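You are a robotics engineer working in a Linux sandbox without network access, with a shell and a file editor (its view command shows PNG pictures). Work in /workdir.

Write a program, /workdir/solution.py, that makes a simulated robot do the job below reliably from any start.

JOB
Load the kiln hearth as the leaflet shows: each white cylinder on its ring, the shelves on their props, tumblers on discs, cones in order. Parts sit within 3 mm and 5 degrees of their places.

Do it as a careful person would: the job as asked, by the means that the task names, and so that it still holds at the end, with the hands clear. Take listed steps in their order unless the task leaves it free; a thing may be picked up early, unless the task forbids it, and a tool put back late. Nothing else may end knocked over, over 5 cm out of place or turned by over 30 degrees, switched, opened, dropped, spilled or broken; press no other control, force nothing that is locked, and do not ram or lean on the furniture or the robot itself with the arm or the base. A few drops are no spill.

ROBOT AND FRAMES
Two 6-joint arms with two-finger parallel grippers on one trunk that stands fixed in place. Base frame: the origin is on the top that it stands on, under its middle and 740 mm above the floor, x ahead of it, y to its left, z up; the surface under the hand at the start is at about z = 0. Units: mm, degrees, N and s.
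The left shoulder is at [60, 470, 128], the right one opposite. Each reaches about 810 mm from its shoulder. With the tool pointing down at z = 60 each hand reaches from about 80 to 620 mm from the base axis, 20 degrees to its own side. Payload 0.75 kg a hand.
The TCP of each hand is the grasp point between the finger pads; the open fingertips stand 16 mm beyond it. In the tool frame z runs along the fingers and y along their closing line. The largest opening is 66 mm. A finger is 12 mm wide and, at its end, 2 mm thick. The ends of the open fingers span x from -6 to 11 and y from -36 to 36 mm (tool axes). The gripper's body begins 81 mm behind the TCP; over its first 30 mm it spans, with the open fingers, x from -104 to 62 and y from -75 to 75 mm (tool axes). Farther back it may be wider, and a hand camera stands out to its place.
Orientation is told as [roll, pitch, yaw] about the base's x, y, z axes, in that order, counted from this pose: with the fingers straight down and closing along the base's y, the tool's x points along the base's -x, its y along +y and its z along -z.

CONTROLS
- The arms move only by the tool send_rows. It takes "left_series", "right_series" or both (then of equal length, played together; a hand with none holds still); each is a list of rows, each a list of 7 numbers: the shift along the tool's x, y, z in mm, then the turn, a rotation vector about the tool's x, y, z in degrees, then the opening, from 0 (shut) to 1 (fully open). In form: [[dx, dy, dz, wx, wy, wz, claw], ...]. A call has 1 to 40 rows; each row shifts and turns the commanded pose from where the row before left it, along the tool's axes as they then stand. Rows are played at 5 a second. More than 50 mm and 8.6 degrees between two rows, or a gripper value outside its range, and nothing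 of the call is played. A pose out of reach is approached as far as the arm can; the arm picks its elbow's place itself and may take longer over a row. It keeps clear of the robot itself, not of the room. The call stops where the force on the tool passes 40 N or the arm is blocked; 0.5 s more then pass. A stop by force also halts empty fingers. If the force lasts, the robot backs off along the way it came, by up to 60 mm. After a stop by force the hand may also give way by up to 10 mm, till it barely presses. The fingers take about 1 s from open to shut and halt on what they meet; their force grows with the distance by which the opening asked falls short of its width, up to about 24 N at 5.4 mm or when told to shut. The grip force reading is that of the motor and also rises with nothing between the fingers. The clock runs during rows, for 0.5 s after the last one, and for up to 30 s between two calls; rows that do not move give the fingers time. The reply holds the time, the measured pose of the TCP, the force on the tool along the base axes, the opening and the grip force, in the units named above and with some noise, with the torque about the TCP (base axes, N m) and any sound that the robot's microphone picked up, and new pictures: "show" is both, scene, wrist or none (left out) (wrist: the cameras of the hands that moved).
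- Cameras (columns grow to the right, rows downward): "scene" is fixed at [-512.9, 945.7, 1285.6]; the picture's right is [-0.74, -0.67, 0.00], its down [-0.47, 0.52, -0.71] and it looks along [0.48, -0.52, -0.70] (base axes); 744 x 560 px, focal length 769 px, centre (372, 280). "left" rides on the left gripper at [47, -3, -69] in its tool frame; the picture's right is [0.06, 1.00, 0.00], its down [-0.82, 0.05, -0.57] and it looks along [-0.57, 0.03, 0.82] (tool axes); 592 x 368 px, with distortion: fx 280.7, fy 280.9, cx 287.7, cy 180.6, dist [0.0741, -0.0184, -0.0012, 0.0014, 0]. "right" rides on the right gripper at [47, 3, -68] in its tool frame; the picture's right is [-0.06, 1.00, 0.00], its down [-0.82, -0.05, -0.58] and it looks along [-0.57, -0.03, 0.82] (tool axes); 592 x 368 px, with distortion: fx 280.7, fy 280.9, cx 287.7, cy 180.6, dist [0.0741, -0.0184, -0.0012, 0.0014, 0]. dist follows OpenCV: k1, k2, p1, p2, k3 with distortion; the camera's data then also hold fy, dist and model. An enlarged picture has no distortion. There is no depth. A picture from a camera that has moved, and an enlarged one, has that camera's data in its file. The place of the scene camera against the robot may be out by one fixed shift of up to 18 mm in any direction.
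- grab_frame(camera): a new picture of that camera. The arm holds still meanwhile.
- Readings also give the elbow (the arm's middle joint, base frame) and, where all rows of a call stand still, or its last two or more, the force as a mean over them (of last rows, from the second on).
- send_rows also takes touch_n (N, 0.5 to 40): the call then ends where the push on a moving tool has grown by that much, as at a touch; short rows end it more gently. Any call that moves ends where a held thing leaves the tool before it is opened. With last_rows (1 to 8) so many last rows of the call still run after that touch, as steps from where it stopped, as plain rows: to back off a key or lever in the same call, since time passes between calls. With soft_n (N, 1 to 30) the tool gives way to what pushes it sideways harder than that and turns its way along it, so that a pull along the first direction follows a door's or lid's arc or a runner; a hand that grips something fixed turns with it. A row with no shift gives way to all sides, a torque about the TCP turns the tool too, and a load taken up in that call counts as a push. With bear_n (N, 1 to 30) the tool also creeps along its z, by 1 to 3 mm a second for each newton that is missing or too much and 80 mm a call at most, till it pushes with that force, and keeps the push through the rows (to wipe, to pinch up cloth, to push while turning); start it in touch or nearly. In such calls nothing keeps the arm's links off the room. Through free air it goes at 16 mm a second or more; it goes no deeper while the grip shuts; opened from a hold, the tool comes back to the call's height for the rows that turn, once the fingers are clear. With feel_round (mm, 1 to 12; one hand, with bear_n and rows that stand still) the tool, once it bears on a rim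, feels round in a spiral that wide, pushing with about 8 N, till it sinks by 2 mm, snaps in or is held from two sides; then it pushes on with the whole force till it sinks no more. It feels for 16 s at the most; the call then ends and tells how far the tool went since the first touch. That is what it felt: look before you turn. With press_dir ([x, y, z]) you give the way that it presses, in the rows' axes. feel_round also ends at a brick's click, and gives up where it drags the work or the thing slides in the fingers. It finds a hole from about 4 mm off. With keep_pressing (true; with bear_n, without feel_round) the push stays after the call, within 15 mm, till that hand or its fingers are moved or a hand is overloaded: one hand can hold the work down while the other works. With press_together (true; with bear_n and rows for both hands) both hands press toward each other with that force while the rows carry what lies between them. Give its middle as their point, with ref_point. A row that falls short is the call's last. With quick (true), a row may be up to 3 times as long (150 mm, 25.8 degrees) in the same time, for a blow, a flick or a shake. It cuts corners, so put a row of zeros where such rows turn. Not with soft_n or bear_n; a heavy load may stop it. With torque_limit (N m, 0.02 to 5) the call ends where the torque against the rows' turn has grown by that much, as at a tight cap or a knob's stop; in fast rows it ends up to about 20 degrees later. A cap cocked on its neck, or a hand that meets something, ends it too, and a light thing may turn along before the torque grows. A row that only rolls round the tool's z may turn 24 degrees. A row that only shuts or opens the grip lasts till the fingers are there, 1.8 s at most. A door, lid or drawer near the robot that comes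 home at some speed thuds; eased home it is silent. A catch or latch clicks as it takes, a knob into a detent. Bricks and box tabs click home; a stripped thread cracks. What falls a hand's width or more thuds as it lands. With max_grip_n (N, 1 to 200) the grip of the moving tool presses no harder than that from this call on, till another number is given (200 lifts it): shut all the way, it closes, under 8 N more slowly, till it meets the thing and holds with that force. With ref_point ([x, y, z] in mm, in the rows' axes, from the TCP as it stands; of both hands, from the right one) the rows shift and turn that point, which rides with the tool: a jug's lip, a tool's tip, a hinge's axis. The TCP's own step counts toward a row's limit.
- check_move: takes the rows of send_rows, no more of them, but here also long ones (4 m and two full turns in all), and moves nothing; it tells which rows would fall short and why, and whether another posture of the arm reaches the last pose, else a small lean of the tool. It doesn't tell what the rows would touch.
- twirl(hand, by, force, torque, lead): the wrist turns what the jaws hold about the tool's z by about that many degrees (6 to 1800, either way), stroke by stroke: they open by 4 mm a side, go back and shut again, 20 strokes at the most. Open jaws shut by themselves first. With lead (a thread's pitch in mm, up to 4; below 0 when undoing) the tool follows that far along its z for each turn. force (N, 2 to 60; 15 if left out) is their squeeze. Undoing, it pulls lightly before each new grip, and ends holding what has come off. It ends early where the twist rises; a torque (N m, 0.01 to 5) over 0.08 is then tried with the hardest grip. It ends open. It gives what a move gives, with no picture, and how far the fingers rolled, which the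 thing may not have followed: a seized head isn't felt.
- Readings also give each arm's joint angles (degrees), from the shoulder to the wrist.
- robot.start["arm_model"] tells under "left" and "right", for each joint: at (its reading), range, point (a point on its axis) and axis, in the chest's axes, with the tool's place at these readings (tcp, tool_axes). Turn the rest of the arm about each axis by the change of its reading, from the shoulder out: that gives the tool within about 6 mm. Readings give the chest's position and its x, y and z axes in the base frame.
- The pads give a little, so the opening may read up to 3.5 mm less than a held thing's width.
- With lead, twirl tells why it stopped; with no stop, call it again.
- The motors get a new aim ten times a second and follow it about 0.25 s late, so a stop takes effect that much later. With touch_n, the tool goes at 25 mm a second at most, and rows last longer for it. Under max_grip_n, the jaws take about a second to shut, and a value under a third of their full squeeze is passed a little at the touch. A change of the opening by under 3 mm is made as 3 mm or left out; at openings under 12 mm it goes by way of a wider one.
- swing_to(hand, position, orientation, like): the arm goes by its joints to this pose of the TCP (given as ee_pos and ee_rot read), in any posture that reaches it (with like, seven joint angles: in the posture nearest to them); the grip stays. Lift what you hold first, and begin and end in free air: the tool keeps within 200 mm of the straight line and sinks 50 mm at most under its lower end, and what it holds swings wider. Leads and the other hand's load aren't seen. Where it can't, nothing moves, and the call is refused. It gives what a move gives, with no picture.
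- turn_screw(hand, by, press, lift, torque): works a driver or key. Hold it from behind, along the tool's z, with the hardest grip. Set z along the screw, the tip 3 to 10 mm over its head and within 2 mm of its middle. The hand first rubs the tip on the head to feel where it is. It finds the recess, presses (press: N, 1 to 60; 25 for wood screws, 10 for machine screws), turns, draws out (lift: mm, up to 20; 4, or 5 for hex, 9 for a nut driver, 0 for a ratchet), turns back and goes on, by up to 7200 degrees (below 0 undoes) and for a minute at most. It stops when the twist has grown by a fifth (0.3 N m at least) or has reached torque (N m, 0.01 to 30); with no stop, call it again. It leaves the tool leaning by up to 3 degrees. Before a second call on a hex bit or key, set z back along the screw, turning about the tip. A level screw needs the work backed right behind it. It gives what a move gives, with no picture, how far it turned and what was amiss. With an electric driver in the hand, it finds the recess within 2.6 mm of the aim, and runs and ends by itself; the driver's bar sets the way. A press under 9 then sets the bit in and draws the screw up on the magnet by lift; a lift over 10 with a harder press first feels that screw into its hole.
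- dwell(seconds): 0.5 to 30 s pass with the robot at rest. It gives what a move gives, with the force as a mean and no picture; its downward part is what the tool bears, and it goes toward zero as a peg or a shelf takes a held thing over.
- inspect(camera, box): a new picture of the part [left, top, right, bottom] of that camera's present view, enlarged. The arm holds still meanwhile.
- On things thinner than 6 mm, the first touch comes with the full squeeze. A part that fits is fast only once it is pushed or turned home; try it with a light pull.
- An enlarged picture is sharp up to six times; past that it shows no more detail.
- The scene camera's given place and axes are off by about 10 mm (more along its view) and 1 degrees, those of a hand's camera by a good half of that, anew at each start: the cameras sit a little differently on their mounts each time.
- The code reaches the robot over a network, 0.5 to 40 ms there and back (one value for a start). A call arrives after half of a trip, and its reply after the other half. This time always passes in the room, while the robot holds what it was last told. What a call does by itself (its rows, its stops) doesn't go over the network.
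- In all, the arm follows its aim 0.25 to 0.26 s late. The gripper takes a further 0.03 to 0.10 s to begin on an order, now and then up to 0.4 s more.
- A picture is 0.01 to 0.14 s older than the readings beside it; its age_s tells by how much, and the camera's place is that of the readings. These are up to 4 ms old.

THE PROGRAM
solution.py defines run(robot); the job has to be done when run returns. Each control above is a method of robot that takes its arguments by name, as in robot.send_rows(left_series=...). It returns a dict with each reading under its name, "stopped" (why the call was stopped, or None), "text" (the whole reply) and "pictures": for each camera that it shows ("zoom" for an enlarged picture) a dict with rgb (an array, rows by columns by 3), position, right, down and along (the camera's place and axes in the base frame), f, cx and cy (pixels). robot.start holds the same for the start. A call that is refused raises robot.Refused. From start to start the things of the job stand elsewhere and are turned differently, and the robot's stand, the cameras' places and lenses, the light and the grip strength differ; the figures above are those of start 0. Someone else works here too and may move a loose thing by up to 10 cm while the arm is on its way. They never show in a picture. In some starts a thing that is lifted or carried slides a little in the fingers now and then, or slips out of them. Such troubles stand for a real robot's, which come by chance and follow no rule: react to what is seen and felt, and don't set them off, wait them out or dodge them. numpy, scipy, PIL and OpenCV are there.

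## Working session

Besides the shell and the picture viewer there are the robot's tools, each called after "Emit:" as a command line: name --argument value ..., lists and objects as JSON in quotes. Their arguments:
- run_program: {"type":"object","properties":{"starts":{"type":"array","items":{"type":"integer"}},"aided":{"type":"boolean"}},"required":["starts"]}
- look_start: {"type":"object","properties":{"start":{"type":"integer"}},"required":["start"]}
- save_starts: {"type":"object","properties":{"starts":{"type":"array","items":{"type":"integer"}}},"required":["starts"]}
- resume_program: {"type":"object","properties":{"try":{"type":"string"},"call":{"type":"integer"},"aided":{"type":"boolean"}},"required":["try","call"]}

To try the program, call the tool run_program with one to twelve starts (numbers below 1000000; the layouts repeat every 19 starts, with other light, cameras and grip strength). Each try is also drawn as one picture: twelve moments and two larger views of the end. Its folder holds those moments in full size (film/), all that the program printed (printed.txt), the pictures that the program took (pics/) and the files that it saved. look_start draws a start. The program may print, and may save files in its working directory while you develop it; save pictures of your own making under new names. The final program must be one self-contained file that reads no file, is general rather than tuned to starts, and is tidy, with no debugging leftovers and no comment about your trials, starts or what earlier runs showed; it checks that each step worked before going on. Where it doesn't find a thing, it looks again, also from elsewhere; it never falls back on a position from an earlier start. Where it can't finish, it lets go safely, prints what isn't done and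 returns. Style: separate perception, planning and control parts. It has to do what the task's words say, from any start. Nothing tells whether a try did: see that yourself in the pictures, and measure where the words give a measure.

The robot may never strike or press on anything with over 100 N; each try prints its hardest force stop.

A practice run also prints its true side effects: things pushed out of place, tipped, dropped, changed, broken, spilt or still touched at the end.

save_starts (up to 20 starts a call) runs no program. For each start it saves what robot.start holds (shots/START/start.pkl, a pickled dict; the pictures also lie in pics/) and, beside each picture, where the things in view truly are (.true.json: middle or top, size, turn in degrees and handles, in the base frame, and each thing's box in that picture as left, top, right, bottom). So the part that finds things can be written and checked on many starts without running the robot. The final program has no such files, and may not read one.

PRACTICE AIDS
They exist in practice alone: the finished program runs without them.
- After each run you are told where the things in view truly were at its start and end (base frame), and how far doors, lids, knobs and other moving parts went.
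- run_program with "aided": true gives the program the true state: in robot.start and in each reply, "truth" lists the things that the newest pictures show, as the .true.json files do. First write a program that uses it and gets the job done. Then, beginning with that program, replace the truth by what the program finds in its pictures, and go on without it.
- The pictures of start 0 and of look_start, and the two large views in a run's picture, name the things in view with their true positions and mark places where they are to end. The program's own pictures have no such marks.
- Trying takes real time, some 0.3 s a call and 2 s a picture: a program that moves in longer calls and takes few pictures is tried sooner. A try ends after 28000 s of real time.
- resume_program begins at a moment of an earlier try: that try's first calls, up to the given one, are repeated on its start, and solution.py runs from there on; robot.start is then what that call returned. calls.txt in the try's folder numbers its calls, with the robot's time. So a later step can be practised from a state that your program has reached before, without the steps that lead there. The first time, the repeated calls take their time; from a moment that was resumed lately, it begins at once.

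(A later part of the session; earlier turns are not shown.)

```bash
cd /workdir; ls; wc -l src/*.py; ls dev
```

```text
data
data_bak
dev
layouts.txt
more.txt
pics
resume.txt
runs
shots
solution.py
solution_v032.py
solution_v054.py
solution_v056.py
src
src_ctx10
src_ctx11
src_ctx12
src_ctx13
src_ctx14
src_ctx15
src_ctx16
src_ctx17
src_ctx17b
src_ctx6
src_ctx8
src_ctx9
start0
   375 src/a_geometry.py
   166 src/b1_robot.py
   255 src/b2_things.py
   315 src/c_vision.py
   174 src/d1_calibration.py
   402 src/d2_finder.py
   260 src/d3_tracking.py
   137 src/e1_routes.py
   215 src/e2_grasps.py
   275 src/e3_transfers.py
   156 src/f1_arm.py
    62 src/g1_cell.py
   204 src/g2_survey.py
   317 src/g3_handling.py
   129 src/h_job.py
  3442 total
__pycache__
build.py
c1.py
cal.pkl
cams.py
case_stub.py
ck.py
drop_stub.py
ed.py
ev.py
ev.sh
f1.py
f2.py
f3.py
fmv.py
full_stub.py
g1.py
g2.py
g3.py
g4.py
g5.py
g6.py
getviews.py
h1.py
k1.py
kin.py
lg.sh
lib.py
live.py
m1.py
m2.py
m3.py
m4.py
mem1.py
mem2.py
mem3.py
memlib.py
mont.pyc
o1.py
p1.py
p2.py
plaq.py
plot.py
q1.py
q2.py
q3.py
q4.py
q5.py
q6.py
q7.py
r1.py
r2.py
r3.py
rec.py
replay.py
s1.py
s2.py
show.py
slips.py
snapm.py
st1.py
sum.py
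t.py
t1.py
t2.py
t2_.py
t3.py
t4.py
t5.py
t6.py
t7.py
t8.py
t_maps.py
tile.py
tile2.py
truth.py
u1.py
u10.py
u11.py
u12.py
u2.py
u3.py
u4.py
u5.py
u6.py
u7.py
u8.py
u9.py
v1.py
v2.py
v3.py
v4.py
v5.py
v6.py
v7.py
v8.py
w1.py
w2.py
w3.py
w4.py
w5.py
w6.py
w7.py
w8.py
w9.py
x_wedge.py
x_wedge2.py
z1.py
z2.py
z3.py
z4.py
z5.py
z6.py
z7.py
z8.py
z9.py
```

```bash
cd /workdir; cat src/d1_calibration.py
```

```text
# ======================================================================================================
# Perception: the cameras, and their calibration on the hearth
# ======================================================================================================

class Camera:
    """Takes enlarged pictures, which are free of distortion, around given points."""

    def __init__(self, robot, name, arms):
        self.robot, self.name, self.arms = robot, name, arms
        picture = robot.start["pictures"][name]
        self.size = np.array(picture["rgb"].shape[1::-1], float)
        self.focal, self.centre = picture["f"], np.array([picture["cx"], picture["cy"]])
        self.radial = picture.get("dist", (0, 0))[:2]
        self.neutral = np.zeros(2)

    def box_around(self, points, padding):
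        local = transform(inverse(self.pose), points)
        flat = np.clip(local[:, :2] / np.maximum(local[:, 2:], 1), -1.2, 1.2)
        square = dot(flat, flat)[:, None]
        pixels = self.centre + self.focal * flat * (1 + self.radial[0] * square + self.radial[1] * square ** 2)
        pixels = np.clip(pixels, 0, self.size)
        share = np.clip(((np.ptp(pixels, axis=0) * padding + 10) / self.size).max(), 1 / 6, 1)
        corner = np.clip((pixels.min(0) + pixels.max(0) - share * self.size) / 2, 0, (1 - share) * self.size)
        return np.concatenate([corner, corner + share * self.size])

    def picture(self, box):
        return self.robot.inspect(camera=self.name, box=[int(round(v)) for v in box])["pictures"]["zoom"]

    def view(self, points, padding=1.1):
        return self.view_of_box(self.box_around(points, padding))

    def tiles(self, split):
        """The whole picture as split x split enlarged views."""
        size = self.size / split
        return [self.view_of_box([*size * (i, j), *size * (i + 1, j + 1)]) for i in range(split) for j in range(split)]


class SceneCamera(Camera):
    DRIFT = np.diag(np.repeat([0.8, 0.05], 3) ** 2)   # the covariance of its error, once it is calibrated

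    def __init__(self, robot, arms):
        super().__init__(robot, "scene", arms)
        self.given = self.pose = camera_pose(robot.start["pictures"]["scene"])

    def view_of_box(self, box):
        picture = self.picture(box)
        blockers = STAND + [body for arm in self.arms for body in arm.bodies()]
        return View(picture, self.pose @ inverse(self.given) @ camera_pose(picture), blockers, self.neutral)


class WristCamera(Camera):
    DRIFT = np.diag(np.repeat([1.0, 0.3], 3) ** 2)

    def __init__(self, robot, arm, arms):
        super().__init__(robot, arm.hand, arms)
        self.arm = arm

    @property
    def pose(self):
        return self.arm.model.camera(self.arm.joints)

    def view_of_box(self, box):
        arm, picture = self.arm, self.picture(box)
        arm.note_camera(picture)
        fingers = [Body(solids_shape(*body.shape.solids[:2]), body.pose) for body in arm.bodies()[-2:]]
        others = [body for other in self.arms if other is not arm for body in other.bodies()]
        return View(picture, self.pose, fingers + others + STAND, self.neutral)


def level_grid(centre, half_x, half_y, step):
    xs, ys = ((np.arange(-int(half / step), int(half / step) + 1) + round(middle / step)) * step
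              for middle, half in zip(centre, (half_x, half_y)))
    return np.stack(np.meshgrid(xs, ys, [0.0]), -1).reshape(-1, 3)


def best_ratings(ratings, offsets, count, apart):
    """Row and column of the best ratings whose offsets lie apart from each other."""
    rows, best = ratings.argmax(0), ratings.max(0)
    chosen = []
    while len(chosen) < count and best.max() > 0:
        column = best.argmax()
        chosen.append((rows[column], column))
        best = np.where(np.linalg.norm(offsets - offsets[column], axis=1) < apart, -1, best)
    return chosen


def find_hearth(view, others=()):
    """Look all over the middle of the table; returns the hearth's pose as the view has it, and its support."""
    centre, step = np.array([340.0, 0, 0]), 8.0
    poses = np.array([flat_pose(*centre, yaw) for yaw in np.arange(-40, 41, 4)])
    offsets = level_grid((0, 0), 220, 300, step)
    ratings = rate_poses(view, HEARTH.thinned(260), poses, offsets, step)
    found = [(np.eye(4), 0.0)]
    for row, column in best_ratings(ratings, offsets, 6, 14):
        pose = shifted(poses[row], offsets[column])
        fit = register([view], [Body(HEARTH, pose)], pose[:3, 3], (20, 20, 15, 2, 2, 4), 9, others)
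        found.append((fit.shift @ pose, fit.support * min(1.0, fit.evidence / 200)))
    return max(found, key=lambda entry: entry[1])


@dataclass
class Sighting:
    """Where a camera was in the hearth's frame, and the whitening of that measure's error about the hearth."""
    camera: np.ndarray
    whitening: np.ndarray
    joints: np.ndarray = None


def sight_hearth(view, hearth, others=()):
    """Measure the camera against the hearth; the view's own pose may be off by several degrees."""
    sweep = itertools.product(np.arange(-8, 8.1), np.arange(-8, 8.1), (-6, -3, 0, 3, 6))
    shifts = np.array([motion(np.concatenate([[0, 0, 0], view.pose[:3, :3] @ v]), view.eye) for v in sweep])
    step = np.linalg.norm(view.eye - hearth.position) * np.radians(0.9)
    ratings = rate_poses(view, hearth.shape.thinned(300), shifts @ hearth.pose, np.zeros((1, 3)), step)[:, 0]

    def best_from(starts, reach):
        return max((register([view], [hearth], hearth.position, (40, 40, 40, 5, 5, 5), reach, others, start)
                    for start in starts), key=lambda f: f.evidence)

    fit = best_from(shifts[np.argsort(-ratings)[:4]], 1.6 * step)
    if fit.evidence > 100:   # a slightly wrong tilt can fit nearly as well as the right one
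        covariance = np.linalg.inv(fit.information)
        tilts = [sign * covariance[axis] / covariance[axis, axis] ** 0.5 for axis in (3, 4) for sign in (12, -12)]
        fit = best_from([fit.shift, *(motion(tilt, hearth.position) @ fit.shift for tilt in tilts)], 0.1 * step)
    if fit.support < 0.55 or fit.evidence < 200:
        return None
    covariance = np.linalg.inv(fit.information) + np.diag([0.15] * 3 + [0.05] * 3) ** 2
    return Sighting(inverse(fit.shift @ hearth.pose) @ view.pose, np.linalg.cholesky(np.linalg.inv(covariance)).T)


def calibrate(models, sightings, hearth_pose):
    """The arm models and the hearth's level pose that explain each arm's sightings best."""
    level = np.array([*hearth_pose[:2, 3], yaw_of(hearth_pose)])
    spread = np.concatenate([ArmModel.SPREAD] * len(models) + [[60, 60, 6]])

    def unpack(values):
        errors = np.split(values[:-3] * spread[:-3], len(models))
        x, y, yaw = level + values[-3:] * spread[-3:]
        return [ArmModel(m.side, m.given_mount, e) for m, e in zip(models, errors)], flat_pose(x, y, 0, yaw)

    def misses(values):
        trial_models, hearth = unpack(values)
        rows = []
        for model, seen in zip(trial_models, sightings):
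            cameras = model.camera(np.reshape([s.joints for s in seen], (-1, 6)))
            rows += [s.whitening @ twist_between(camera, hearth @ s.camera, hearth[:3, 3])
                     for camera, s in zip(cameras, seen)]
        return np.array(rows)

    values = np.concatenate([m.errors for m in models] + [np.zeros(3)]) / spread
    trust = np.ones((sum(map(len, sightings)), 1))
    for power in (0.5, 0.5, 0.5, 1, 1):
        now = misses(values)
        jacobian = np.array([((misses(values + 1e-3 * axis) - now) * 1e3 * trust).ravel()
                             for axis in np.eye(len(values))]).T
        step = np.linalg.solve(jacobian.T @ jacobian + np.eye(len(values)),
                               -jacobian.T @ (now * trust).ravel() - values)
        values = values + step
        trust = (1 + (misses(values) ** 2).mean(1, keepdims=True) / 4) ** -power
    return unpack(values)


def place_scene_camera(camera, sighting, hearth):
    """The scene camera's pose, from its sighting of the hearth and from where it is said to be."""
    seen = hearth.pose @ sighting.camera

    def misses(twist):
        pose = motion(twist, camera.given[:3, 3]) @ camera.given
        return np.concatenate([sighting.whitening @ twist_between(pose, seen, hearth.position),
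                               twist / [15, 15, 15, 1.2, 1.2, 1.2]])

    return motion(least_squares(misses, np.zeros(6), diff_step=1e-4).x, camera.given[:3, 3]) @ camera.given
```

```bash
cd /workdir; cat src/g2_survey.py
```

```text
# ======================================================================================================
# Control: moving the cameras to calibrate them and to find the things
# ======================================================================================================

SURVEY_ROUNDS = [[(200, 480), (200, 250), (350, 340), (500, 250), (520, 480)],
                 [(330, 600), (90, 330), (130, 100), (370, 60), (350, 350), (620, 330), (620, 600)],
                 [(180, 560), (60, 220), (240, 150), (260, 400), (440, 200), (450, 450), (650, 450)]]


class Surveyor:
    def __init__(self, cell):
        self.cell, self.world = cell, cell.world
        self.random, self.searches = np.random.default_rng(0), 0

    def sight_from_scene(self):
        """Find the hearth with the scene camera; while the arms hide it, they are parked in other ways."""
        cell = self.cell
        for rank in range(len(PARKS)):
            for arm in cell.arms:
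                cell.park(arm, rank=rank)
            pose, support = find_hearth(cell.scene.tiles(1)[0])
            hearth = Body(HEARTH, pose)
            sighting = support > 0.3 and sight_hearth(cell.scene.view(hearth.corners, 1.3), hearth)
            if sighting:
                return flat_pose(*pose[:2, 3], 0, yaw_of(pose)), sighting
        raise Trouble("the hearth was not found")

    def sight_from_arm(self, arm, sightings):
        """Look at the hearth from many postures, and refine the arms' models with each look."""
        cell, hearth, seen = self.cell, self.world.hearth, sightings[arm]
        for count in (10, 6, 6):
            target = hearth.position + Z * HEARTH_TOP
            for posture in calibration_postures(arm.model, target, arm.joints, cell.obstacles(arm), count, self.random):
                with contextlib.suppress(Trouble):
                    cell.go(arm, posture)
                sighting = sight_hearth(cell.cameras[arm].view(hearth.corners, 1.1 if len(seen) > 2 else 1.7), hearth)
                if sighting:
                    sighting.joints = arm.joints
                    seen.append(sighting)
                    models, hearth.pose = calibrate([a.model for a in sightings], list(sightings.values()), hearth.pose)
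                    for each, model in zip(sightings, models):
                        each.model = model
            log(arm.hand, "sightings", len(seen), np.array([np.linalg.norm(twist_between(arm.model.camera(s.joints), hearth.pose @ s.camera, hearth.position)[:3]) for s in seen]))  # dev
            if len(seen) >= 8:
                return cell.park(arm)
        raise Trouble(f"the {arm.hand} hand's camera does not see the hearth")

    def calibrate(self):
        """Calibrate the arms and the cameras on the hearth; anew if the hearth was moved meanwhile."""
        cell = self.cell
        for arm in cell.arms:
            arm.anchor()
        pose, sighting = self.sight_from_scene()
        for _ in range(3):
            self.world.hearth, before = Body(HEARTH, pose), sighting
            sightings = {arm: [] for arm in cell.arms}
            with contextlib.suppress(Trouble):
                for arm in cell.arms:
                    self.sight_from_arm(arm, sightings)
            pose, sighting = self.sight_from_scene()
            moved = twist_between(inverse(before.camera), inverse(sighting.camera))
            log("hearth in scene moved", moved)  # dev
            stayed = np.linalg.norm(moved[:2]) < 2 and np.linalg.norm(moved[3:]) < 1
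            if stayed and min(map(len, sightings.values())) >= 8:
                cell.scene.pose = place_scene_camera(cell.scene, sighting, self.world.hearth)
                return
        raise Trouble("the cameras could not be calibrated")

    def look_from_above(self, arm, target, distance, shuffle, slants=(10, 25, 35)):
        """Views of a spot from a near posture; or, with some shuffle (degrees), from one that is less near."""
        cell = self.cell
        postures = viewpoints(arm.model, target, (distance,), slants)
        ways = travel(arm.joints, postures) + self.random.uniform(0, shuffle, len(postures))
        postures = postures[np.argsort(ways)[:80]]
        postures = postures[arm_clearance(arm.model, postures, WIDEST, cell.obstacles(arm)) >= 40]
        cell.make_way(arm)
        for posture in postures[:20:7]:
            with contextlib.suppress(Trouble):
                arm.asked_opening = WIDEST
                cell.go(arm, posture)
                return cell.cameras[arm].tiles(2)
        return []

    def scene_views(self, centres, half):
        """Views of squares round some centres; of those that a parked arm hides, also with that arm swung aside."""
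        cell = self.cell
        squares = [np.vstack([level_grid(centre, half, half, half / 4) + z * Z for z in (0, 70)]) for centre in centres]
        views = [cell.scene.view(square, 1.0) for square in squares]
        for arm in cell.arms:
            unseen = [square[hidden(arm.model, arm.joints, square, cell.scene.pose[:3, 3])] for square in squares]
            again = [square for square, points in zip(squares, unseen) if len(points) > 0.2 * len(square)]
            if again:
                cell.park(arm, [np.vstack(unseen)])
                views += [cell.scene.view(square, 1.0) for square in again]
                cell.park(arm)
        return views

    def survey_views(self, spots, shuffle):
        """For each camera, views of the whole worktop."""
        cell, views = self.cell, {}
        for arm in cell.arms:
            targets = at_height(np.multiply(spots, [1, arm.side]), 20)
            views[cell.cameras[arm]] = [view for target in targets
                                        for view in self.look_from_above(arm, target, 380, shuffle)]
            cell.park(arm)
        views[cell.scene] = self.scene_views(itertools.product((140, 370, 600), np.arange(-2, 3) * 250), 120)
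        return views

    def find_missing(self, views, grid):
        """Add the missing parts that the views show to the world; unsure ones within the grid are looked for anew."""
        world = self.world
        for thing in world.unsure:
            if np.abs(grid - thing.position)[:, :2].max(1).min() < GRID:
                world.forget(thing)
        known = world.bodies(*world.clutter)
        if len(world.parts) > 5: dump_search('find', views, world, grid=grid[[0, -1]])  # dev
        found = find_parts(views, world.missing, world.hints, grid, world.supports, known) if world.missing else []
        for c in found: log(f"  found {c.part.kind.name} {c.part.position} tilt {angle_between(c.part.pose[:3, 2], Z):.0f} sup {c.fit.support:.2f} col {c.colour:.2f}")  # dev
        for candidate in found:
            world.add(replace(candidate.part, pose=seated(candidate.part), sure=candidate.plain))

    def survey(self):
        """Find the table, the fixtures, the parts and whatever else lies about."""
        world, by_camera = self.world, self.survey_views(SURVEY_ROUNDS[0], 0)
        for camera, views in by_camera.items():
            camera.neutral = balance_colours(views)
        views = sum(by_camera.values(), [])
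        offsets = [(BOARDS[1], 280 * Y), (BOARDS[-1], -280 * Y), (LEAFLET, 160 * X), (TABLETOP, -20 * X)]
        wanted = [(shape, world.hearth.position + offset) for shape, offset in offsets]
        found = find_fixtures(views, wanted, world.hearth)
        log("fixtures", *[f"{b.position[:2]} {yaw_of(b.pose):.1f} {f.support:.2f};" for b, f in found], "hearth", world.hearth.position)  # dev
        *world.boards, leaflet, world.table = [body for body, _ in found]
        world.fixtures = [leaflet]
        self.find_missing(views, level_grid(*WORKTOP, GRID))
        world.clutter = find_clutter(views, world.bodies(), world.table)
        world.fixtures.append(Body(WALLS, world.table.pose))
        self.search_everywhere(bool(world.unsure))

    def search(self, near):
        """Look for the missing parts round a spot, from two sides; and everywhere, if they aren't plainly there."""
        cell, world = self.cell, self.world
        arm = min(cell.arms, key=lambda each: np.linalg.norm(each.tool[:3, 3] - near))
        target = near * [1, 1, 0] + 30 * Z
        views = [view for shuffle in (0, 150) for view in self.look_from_above(arm, target, 340, shuffle)]
        cell.park(arm)
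        views += self.scene_views(rectangle(160, 160, *near[:2]), 90)
        others = world.unsure
        self.find_missing(views, level_grid(near[:2], 170, 170, GRID))
        self.search_everywhere(len(world.unsure) > len(others))

    def search_everywhere(self, in_doubt=False):
        """If in doubt, or while parts are missing, look over the whole worktop again, each time from elsewhere."""
        world, unsure = self.world, self.world.unsure
        for needed in (in_doubt, False):
            if needed or world.missing:
                self.searches += 1
                spots, shuffle = SURVEY_ROUNDS[self.searches % len(SURVEY_ROUNDS)], 60 * (self.searches // 2)
                self.find_missing(sum(self.survey_views(spots, shuffle).values(), []), level_grid(*WORKTOP, GRID))
        for thing in unsure:
            if thing.kind in world.missing and not any(overlap(thing, other) for other in world.parts):
                world.add(thing)

    def views_of_load(self, shuffle):
        """Slanting views from both hands, lined up with the load and then, more truly, with its footing alone."""
        world, views = self.world, []
        middle = np.mean([body.position for body in world.load], axis=0)
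        for arm in self.cell.arms:
            own = self.look_from_above(arm, middle, 300, shuffle, (40, 50))
            for bodies, spread, reach in ((world.load, 3.0, 5.0), (world.footing, 1.5, 1.8)):
                line_up(own, bodies, middle, np.repeat([spread, spread / 3], 3), reach, world.bodies(*bodies))
            views += own
            self.cell.park(arm)
        return views

    def follow_hearth(self):
        """Find the hearth anew; its load has gone along with it."""
        world, cell = self.world, self.cell
        for arm in cell.arms:
            cell.park(arm)
        pose, _ = find_hearth(cell.scene.tiles(1)[0])
        shift = flat_pose(*pose[:2, 3], 0, yaw_of(pose)) @ inverse(world.hearth.pose)
        views, pivot = [cell.scene.view(transform(shift, world.hearth.corners), 1.6)], world.hearth.position
        fits = [register(views, world.load, pivot, (150, 150, 0.1, 0.02, 0.02, 30), reach, start=start)
                for start, reach in ((shift, 4.0), (np.eye(4), 4.0), (np.eye(4), 20.0))]
        shift = max(fits, key=lambda fit: fit.merit).shift
        for body in world.load:
            body.pose = shift @ body.pose

    def review(self, limits):
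        """Look the load over. A part that two looks show to be gone or beyond its limit no longer counts as loaded."""
        world, faults = self.world, dict(self.world.loaded)
        for shuffle in (0, 120):
            if faults:
                views = self.views_of_load(shuffle)
                snap("review", views, world.load)  # dev
                errors = {slot: measure_loaded(views, world, slot) for slot in PLAN if slot in faults}
                faults = {slot: error for slot, error in errors.items() if error > limits[slot]}
        for slot, error in faults.items():
            log("FAULT", slot.name, f"{error:.2f}")  # dev
            (world.unload if error < np.inf else world.forget)(world.loaded[slot])
        if np.inf in faults.values():
            self.search(world.hearth.position)
```

```bash
cd /workdir; cat src/d2_finder.py
```

```text
# ======================================================================================================
# Perception: finding the fixtures and the parts
# ======================================================================================================

WORKTOP = (np.array([340.0, 0.0]), 390.0, 760.0)   # the middle and the half sizes of the area to search
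GRID = 3.0
WARM = unit([1.0, -1.0])   # how the light from the boards tints what lies in the shade
SEARCH_ORDER = [[SHELF, DISC, GREEN, BLUE, *CONES, TILE], [WIDE, MEDIUM, NARROW, PROP], [PLAQUE]]


def balance_colours(views):
    """Take the commonest colour on the table, in the views of one camera, as its neutral grey."""
    grid = level_grid(*WORKTOP, 12)
    tints = np.vstack([view.tints(grid[view.sees(grid)]) + view.neutral for view in views])
    tints = tints[np.isfinite(tints[:, 0])]
    neutral = np.median(tints, 0)
    for width in (0.15, 0.08, 0.05, 0.05):
        neutral = np.average(tints, 0, np.exp(-(np.linalg.norm(tints - neutral, axis=1) / width) ** 4) + 1e-9)
    for view in views:
        view.neutral = neutral
    return neutral


def likeness(tints, kind):
    """How well colours match a kind's, from 0 to 1; the light may make it paler, and the shade warmer."""
    miss, spread = tints - kind.tint, 0.08 + kind.mottle
    miss = miss - np.clip(miss @ WARM, 0, 0.1 * kind.vivid)[:, None] * WARM
    paler = miss @ unit(kind.tint)
    square = (dot(miss, miss) - paler ** 2) / spread ** 2 + (paler / (spread + 0.25 * np.linalg.norm(kind.tint))) ** 2
    return np.nan_to_num(np.exp(-0.5 * square), nan=0.1 if kind.vivid else 0.7)


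def colour_match(views, thing, others):
    """How well the pictures show the part's colour where it is supposed to be, and, if it is vivid, round about."""
    solid = thing.shape.solids[-1]
    points = transform(thing.pose, solid.centre + 0.7 * (solid.surface[::3] - solid.centre))
    within, round_about = [], []
    for view in views:
        within += list(likeness(view.tints(points[view.sees(points, others)]), thing.kind))
        if thing.kind.vivid:
            halo = (points[::2, None] + polygon(12, 4) @ view.pose[:3, :2].T).reshape(-1, 3)
            halo = halo[view.contains(halo) & ~thing.hides(2 * halo - view.eye, view.eye, 3.0)]
            round_about += list(likeness(view.tints(halo), thing.kind))
    return np.mean(within or 0.0), np.mean(round_about or 0.0)


def showing(views, body, others=(), most=8):
    """The views that show the body best."""
    points = transform(body.pose, body.shape.thinned(24).samples[:, :3])
    near = [view for view in views if view.contains(points).any()]
    worth = np.array([view.sees(points, others).mean() * (view.focal / np.linalg.norm(view.eye - body.position)) ** 0.5
                      for view in near])
    return [near[index] for index in np.argsort(-worth)[:most] if worth[index] > 0]


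class Scan:
    """A shape's turns, tried at a patch of places in some views, and the evidence for each."""

    def __init__(self, shape, poses, places, step, views, coverage=1.0):
        middle = places.mean(0)
        self.shape, self.step, self.views, self.weights = shape, step, views, (coverage + 0.7) ** -0.8
        self.poses, self.offsets = shifted(poses, middle), places - middle
        self.ratings = np.zeros((len(poses), len(places)), np.float32)


def run_scans(views, scans):
    for view in views:
        for scan in scans:
            if view in scan.views:
                scan.ratings += scan.weights * rate_poses(view, scan.shape, scan.poses, scan.offsets, scan.step)


def patches(places, size):
    """The places' indices, grouped by their level and by squares of the size."""
    keys = np.floor(places / [size, size, 1]) @ [1, 1e3, 1e6]
    return [np.flatnonzero(keys == key) for key in np.unique(keys)]


def best_poses(scans, count, apart):
    """The best rated poses of the scans that lie apart from each other."""
    if not scans:
        return []
    ratings = np.concatenate([scan.ratings.max(0) for scan in scans])
    positions = np.vstack([scan.poses[scan.ratings.argmax(0), :3, 3] + scan.offsets for scan in scans])
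    starts, poses = np.cumsum([0, *(len(scan.offsets) for scan in scans)]), []
    for _, column in best_ratings(ratings[None], positions, count, apart):
        index = np.searchsorted(starts, column, "right") - 1
        row = scans[index].ratings[:, column - starts[index]].argmax()
        poses.append(make_pose(scans[index].poses[row, :3, :3], positions[column]))
    return poses


def find_fixtures(views, wanted, hearth):
    """The level poses of large things, each given as its shape and the middle of the area where it may be."""
    poses = np.array([flat_pose(0, 0, 0, yaw) for yaw in np.arange(-12, 13, 3)])
    scans = []
    for shape, middle in wanted:
        grid, thin = level_grid(middle, 140, 220, 8.0), shape.thinned(180)
        near = showing(views, Body(shape, flat_pose(*middle)), most=24)
        scans.append([Scan(thin, poses, grid[patch], 8.0, near) for patch in patches(grid, 150)])
    run_scans(views, sum(scans, []))
    found = []
    for (shape, _), own in zip(wanted, scans):
        trials = [Body(shape, pose) for pose in best_poses(own, 4, 14)]
        fits = [register(showing(views, body, most=20), [body], body.position, (15, 15, 1, 0.2, 0.2, 3), 9, [hearth],
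                         play=0.7) for body in trials]
        fit, body = max(zip(fits, trials), key=lambda pair: pair[0].merit)
        pose = fit.shift @ body.pose
        found.append((Body(shape, flat_pose(*pose[:2, 3], 0, yaw_of(pose))), fit))
    return found


def resting_places(grid, supports):
    """The points of a level grid, raised to the top of what lies there; both levels near an edge."""
    places, covered = [], np.zeros(len(grid), bool)
    tops = [(transform(body.pose, solid.corners)[:, 2].max(), body, solid) for body in supports
            for solid in body.shape.solids if np.ptp(solid.corners, axis=0)[:2].min() > 28]
    for top, body, solid in sorted(tops, key=lambda entry: -entry[0]):
        inside = transform(inverse(body.pose), grid)
        inside[:, 2] = solid.centre[2]
        planes = solid.planes[np.abs(solid.planes[:, 2]) < 0.5]
        depth = (inside @ planes[:, :3].T + planes[:, 3]).max(1)
        places.append(grid[~covered & (depth < 5)] + Z * round(top))
        covered |= depth < -5
    return np.vstack([*places, grid[~covered]])


def busy(views, places):
    """Which places have unexplained edges near them in most views, unlike the bare table."""
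    votes, seen = np.zeros(len(places)), np.zeros(len(places))
    for view in views:
        inside = np.flatnonzero(view.contains(places))
        if len(inside):
            pixels, depth = view.project(places[inside])
            edged = ((view.tensor[::2, ::2, 0] + view.tensor[::2, ::2, 2] * 1.0) * TENSOR_UNIT > FAINT_EDGE ** 2)
            free = cv2.distanceTransform(~edged | view.blanked[::2, ::2], cv2.DIST_L2, 3)
            columns, rows = (pixels / 2).astype(int).T
            votes[inside] += 2 * free[rows, columns] * depth / view.focal < 30
            seen[inside] += 1
    return votes > 0.6 * seen


def shows_colour(views, sights, kind, points):
    """At which points a kind's colour shows in a good share of the views that have a sight of them."""
    votes, seen = np.zeros(len(points)), np.zeros(len(points))
    for view, sight in zip(views, sights):
        inside = np.flatnonzero(sight & view.contains(points))
        votes[inside] += likeness(view.tints(points[inside]), kind) > 0.2
        seen[inside] += 1
    return votes > 0.3 * seen


def rest_scans(views, kind, down, places, sights):
    """Scans for a kind lying with one direction down, at those places where its colour shows."""
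    rest = kind.resting(down, 0, 0, 0, 0)
    extent = np.ptp(transform(rest, kind.shape.corners), axis=0)
    step = 2 * GRID if np.sort(extent)[1] > 40 else GRID
    stride = min(20, np.degrees(3 * step / extent[:2].max()))
    poses = np.array([kind.resting(down, 0, 0, 0, yaw) for yaw in kind.yaws(down, stride)])
    keep = np.all(np.round(places[:, :2] / GRID) % round(step / GRID) == 0, axis=1)
    places, sights = places[keep], sights[:, keep]
    if kind is SHELF and down is kind.rests[0]:
        racked = places[:, 2] == BOARD_TOP
        places, sights = places[racked] + Z * (SLAT_TOP - BOARD_TOP), sights[:, racked]
    likely = shows_colour(views, sights, kind, places + rest[:3, 3])
    places, sights, thin = places[likely], sights[:, likely], kind.shape.thinned(100)
    scans = []
    for patch in patches(places, 100):
        if kind is SHELF:
            near = showing(views, Body(thin, shifted(rest, places[patch].mean(0))))
            scans.append(Scan(thin, poses, places[patch], step, near))
            continue
        shares = sights[:, patch].mean(1)
        chosen = [index for index in np.argsort(-shares) if shares[index] > 0.15]
        chosen = chosen[:np.searchsorted(np.cumsum(shares[chosen]), 4.5) + 1]
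        scans.append(Scan(thin, poses, places[patch], step, [views[index] for index in chosen],
                          sights[chosen][:, patch].sum(0)))
    return scans


def resting_heights(kind, ground, places):
    """How high a part's centre of mass lies over places (columns) in its tumbles (rows); NaN where it would topple."""
    slack, heights = 0.3 * kind.grain, np.zeros((len(kind.tumbles), len(places)), np.float32)
    narrow, wide = ground.widened(-slack), ground.widened(1.5 * slack)
    origins = ground.indices(places)[:, None] - ground.indices(300 * X)
    for row, points in zip(heights, kind.undersides):
        cells = origins + ground.indices(points + 300 * X)
        row[:] = (narrow.take(cells, mode="clip") - points[:, 2]).max(1)
        touching = row[:, None] + points[:, 2] - wide.take(cells, mode="clip") < 0.7 * kind.grain
        row[~(touching @ (points[:, :2] @ polygon(1, 8).T > -slack)).all(1)] = np.nan
    return heights


def tumbled_poses(views, kind, grid, others):
    """For places of a grid, the best rated pose in which a kind can rest anyhow on other bodies; the best first."""
    ground, step, levels = HeightMap(others), GRID * round(0.65 * kind.grain / GRID), np.arange(4, 220, 8)
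    grid = grid[np.all(np.round(grid[:, :2]) % step == 0, axis=1)]
    grid = grid[busy(views, grid + np.outer(ground.height(grid) + 10, Z))]
    above = levels - ground.height(grid)[:, None]
    likely = (above > -4) & (above < kind.shape.bounds[1])
    points = (grid[:, None] + np.outer(levels, Z))[likely]
    likely[likely] = shows_colour(views, (view.open_to(points, ()) for view in views), kind, points)
    grid, likely, thin = grid[likely.any(1)], likely[likely.any(1)], kind.shape.thinned(60)
    poses, best = np.zeros((len(grid), 4, 4)), np.zeros(len(grid))
    for patch in patches(grid, 170):
        heights, middle = resting_heights(kind, ground, grid[patch]), grid[patch].mean(0)
        heights[~likely[patch, np.nan_to_num(heights // 8).astype(int).clip(0, len(levels) - 1)]] = np.nan
        ratings = np.zeros_like(heights)
        for view in showing(views, Body(thin, make_pose(position=middle + 30 * Z)), most=10):
            ratings += rate_poses(view, thin, shifted(kind.tumbles, middle), grid[patch] - middle, step, heights)
        rows, best[patch] = ratings.argmax(0), ratings.max(0)
        poses[patch] = shifted(kind.tumbles[rows], grid[patch] + np.outer(heights[rows, np.arange(len(rows))], Z))
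    return poses[np.argsort(-best)[:(best > 0).sum()]]


@dataclass
class Candidate:
    part: Part
    fit: Fit
    likeness: float   # of the colour within its outline
    blending: float   # the same round about it: high among the folds of a cloth of its colour

    @property
    def colour(self):
        return self.likeness - self.blending

    @property
    def credible(self):
        return self.fit.support > 0.45 and self.colour > 0.35 and self.fit.evidence > 25

    @property
    def plain(self):
        return self.credible and self.fit.support > 0.66


def examine(views, thing, others, reach=6.0, play=0.6):
    """Fit a part to the views: as it would lie on a level, or leaning if that fits clearly better."""
    views = showing(views, thing, others)

    def fit_from(start, sink, lean):
        return register(views, [thing], thing.position, (8, 8, sink, lean, lean, 12), reach, others, start, play)

    fit = fit_from(np.eye(4), 1.5, 0.8)
    if fit.support > 0.17 and (thing.kind is not SHELF or abs(thing.pose[2, 2]) < 0.9999):
        leaning = fit_from(fit.shift, 5, 10)
        if leaning.merit > fit.merit + 0.05 * fit.evidence:
            level = motion(twist_between(np.eye(4), leaning.shift, thing.position) * [1, 1, 0, 0, 0, 1], thing.position)
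            fit = max(fit, fit_from(level, 1.5, 0.8), key=lambda f: f.merit)
            fit = leaning if leaning.merit > fit.merit + 0.05 * fit.evidence else fit
    found = part(thing.kind, fit.shift @ thing.pose)
    return Candidate(found, fit, *colour_match(views, found, others))


def examine_with_twins(views, thing, others):
    first = examine(views, thing, others)
    rivals = [examine(views, twin, others, reach) for twin in twins(first.part, others) for reach in (3.0, 6.0)
              if first.fit.support > 0.35]
    return max([first, *rivals], key=lambda candidate: candidate.fit.merit)


def overlap(a, b, depth=4.0):
    """Whether two bodies reach into each other, or a part has sunk into a fixture."""
    if not isinstance(b, Part):
        return b.distance(a.position[None])[0] < -2 or b.distance(a.corners).min() < -8
    if np.linalg.norm(a.position - b.position) > a.shape.bounds[1] + b.shape.bounds[1] + 20:
        return False
    if {a.kind, b.kind} - {*CONES} == {PLAQUE} and abs(a.position[2] - b.position[2]) > 22:   # a cone in its socket
        return False
    inner = [np.vstack([transform(body.pose, s.centre + (s.surface - s.centre) * share)
                        for s in body.shape.solids for share in (1.0, 0.5, 0.0)]) for body in (a, b)]
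    thin = min(np.ptp(s.corners, axis=0).min() for body in (a, b) for s in body.shape.solids)
    return min(a.distance(inner[1]).min(), b.distance(inner[0]).min()) < -min(depth, 0.4 * thin)


def blends_in(views, thing, others):
    within, round_about = colour_match(showing(views, thing, others), thing, others)
    return round_about > max(0.2, 0.45 * within)


def ranked_candidates(views, kind, scans, count, others):
    """Examine a kind's best rated poses till so many are plainly there or the tries are used up."""
    candidates = []
    for pose in best_poses(scans, 100, 12):
        plain = [candidate.part for candidate in candidates if candidate.plain]
        if len(plain) >= count or len(candidates) >= 2 * count + 3:
            break
        guess, known = part(kind, pose), [*others, *plain]
        if not any(overlap(guess, body, 9.0) for body in plain) and not blends_in(views, guess, known):
            candidates.append(examine_with_twins(views, guess, known))
    return candidates


def tumbled_candidates(views, kind, grid, count, others):
    """Fit a kind roughly from many different ways of leaning or lying on other bodies, and examine the best."""
    def distinct(bodies, most):
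        chosen = []
        for body in bodies:
            gaps = (np.linalg.norm(body.corners[:, None] - other.corners, axis=2).min(1).max() for other in chosen)
            if len(chosen) < most and all(gap > 1.5 * kind.grain for gap in gaps):
                chosen.append(body)
        return chosen

    def best_fitted(poses, most):
        for guess in distinct([Body(thin, pose) for pose in poses], 80):
            fit = register(showing(views, guess), [guess], guess.position, (8, 8, 8, 10, 10, 12), 0.8 * kind.grain,
                           others, play=0.8)
            merits[part(kind, fit.shift @ guess.pose)] = fit.merit
        return distinct(sorted(merits, key=merits.get, reverse=True), most)

    merits, thin, extent = {}, kind.shape.thinned(80), np.ptp(kind.shape.corners, axis=0)
    steps = np.arange(1.55 * kind.grain, 0.5 * extent.max(), 1.55 * kind.grain)
    lengthwise = np.eye(3)[extent.argmax()]   # long edges fit nearly as well anywhere along themselves
    slides = [make_pose(position=step * lengthwise) for step in (*steps, *-steps)]
    leaders = best_fitted(tumbled_poses(views, kind, grid, others)[:1500], count + 4)
    leaders = best_fitted([guess.pose @ slide for guess in leaders for slide in slides], count + 4)
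    return [examine_with_twins(views, guess, others) for guess in leaders]


def best_explanation(views, candidates, missing, others):
    """The credible candidates that explain the most without reaching into each other."""
    chosen = []
    for candidate in sorted(candidates, key=lambda c: -c.fit.merit * c.colour):
        kind, known = candidate.part.kind, [*others, *(c.part for c in chosen)]
        if candidate.fit.support > 0.3 and sum(c.part.kind is kind for c in chosen) < missing[kind]:
            if not any(overlap(candidate.part, body) for body in [GROUND, *known]):
                if not candidate.plain:
                    candidate = examine(views, candidate.part, known, 3.0)
                if candidate.credible:
                    chosen.append(candidate)
    return chosen


def find_parts(views, missing, hints, grid, supports, others):
    """Look for the missing parts (a count for each kind) among the other bodies: as hinted, and over a grid of places.

    What is plainly seen in its usual way of lying is accepted first, which narrows the search for the rest.
    """
    def at_rest(kinds, rank):
        free = clear_of([candidate.part for candidate in found], places + 4 * Z, 3)
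        scans = {kind: rest_scans(views, kind, down, places[free], sights[:, free])
                 for kind in kinds for down in (kind.rests + kind.leans)[rank:rank + 1]}
        run_scans(views, sum(scans.values(), []))
        return [c for kind in scans for c in ranked_candidates(views, kind, scans[kind], lacking[kind], known)]

    def tumbled(kinds):
        return [c for kind in kinds for c in tumbled_candidates(views, kind, grid, lacking[kind], known)]

    blank_edges(views, others, (), 2.5)
    places = resting_places(grid, supports)
    places = places[clear_of([body for body in others if body not in supports], places + 4 * Z, 0)]
    places = places[busy(views, places + 10 * Z)]
    tall = [body for body in others if body.shape is LEAFLET]
    sights = np.array([view.open_to(places + 20 * Z, tall) for view in views])
    found, doubtful, lacking, known = [], [examine(views, hint, others) for hint in hints], dict(missing), list(others)
    ranks = max(len(kind.rests + kind.leans) for kind in missing)
    for rank, group in itertools.product(range(ranks + 1), SEARCH_ORDER):
        kinds = [kind for kind in group if lacking.get(kind)]
        if kinds:
            fresh = at_rest(kinds, rank) if rank < ranks else tumbled(kinds)
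            chosen = best_explanation(views, doubtful + fresh, lacking, known)
            doubtful = [candidate for candidate in chosen if not candidate.plain]
            for candidate in chosen:
                if candidate.plain:
                    blank_edges(views, [candidate.part], known, 2.5)
                    found.append(candidate)
                    known.append(candidate.part)
                    lacking[candidate.part.kind] -= 1
    return found + doubtful


def find_clutter(views, known, table):
    """Bodies for whatever else lies on the table: the space that is coloured, not grey, in every view of it."""
    step, levels = 10.0, (12, 28, 44, 60, 76)
    grid = level_grid(*WORKTOP, step)
    grid = grid[table.distance(grid - 20 * Z) < -9]
    points = np.vstack([grid + Z * level for level in levels])
    points = points[clear_of(known, points, 10)]
    votes, seen = np.zeros(len(points)), np.zeros(len(points))
    for view in views:
        explained = np.zeros(view.size[::-1], np.uint8)
        for corners in (transform(body.pose, solid.corners) for body in known for solid in body.shape.solids):
            pixels, depth = view.project(corners)
            if depth.min() > 10:
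                cv2.fillConvexPoly(explained, cv2.convexHull(pixels.astype(np.int32)), 1)
        explained = cv2.dilate(explained, np.ones((9, 9), np.uint8))
        inside = np.flatnonzero(view.open_to(points, ()))
        pixels = view.project(points[inside])[0]
        on_table = table.distance(view.on_level(pixels, -20)) < 0
        coloured = np.linalg.norm(np.nan_to_num(view.tints(points[inside])), axis=1) > 0.3
        counts = ~explained[tuple(pixels.astype(int).T[::-1])].astype(bool) & (on_table | ~coloured)
        votes[inside] += coloured & counts
        seen[inside] += counts
    points = points[(votes >= 2) & (votes > 0.85 * seen)]
    if len(points) < 2:
        return []
    groups = fcluster(linkage(points), 1.7 * step, "distance")
    cell = block((-step, -step, -16), (step, step, 12)).corners
    heaps = [points[groups == group] for group in np.unique(groups)]
    return [Body(solids_shape(Solid((heap[:, None] + cell).reshape(-1, 3))), np.eye(4))
            for heap in heaps if len(heap) >= 12 and heap[:, 2].min() <= levels[1]]
```

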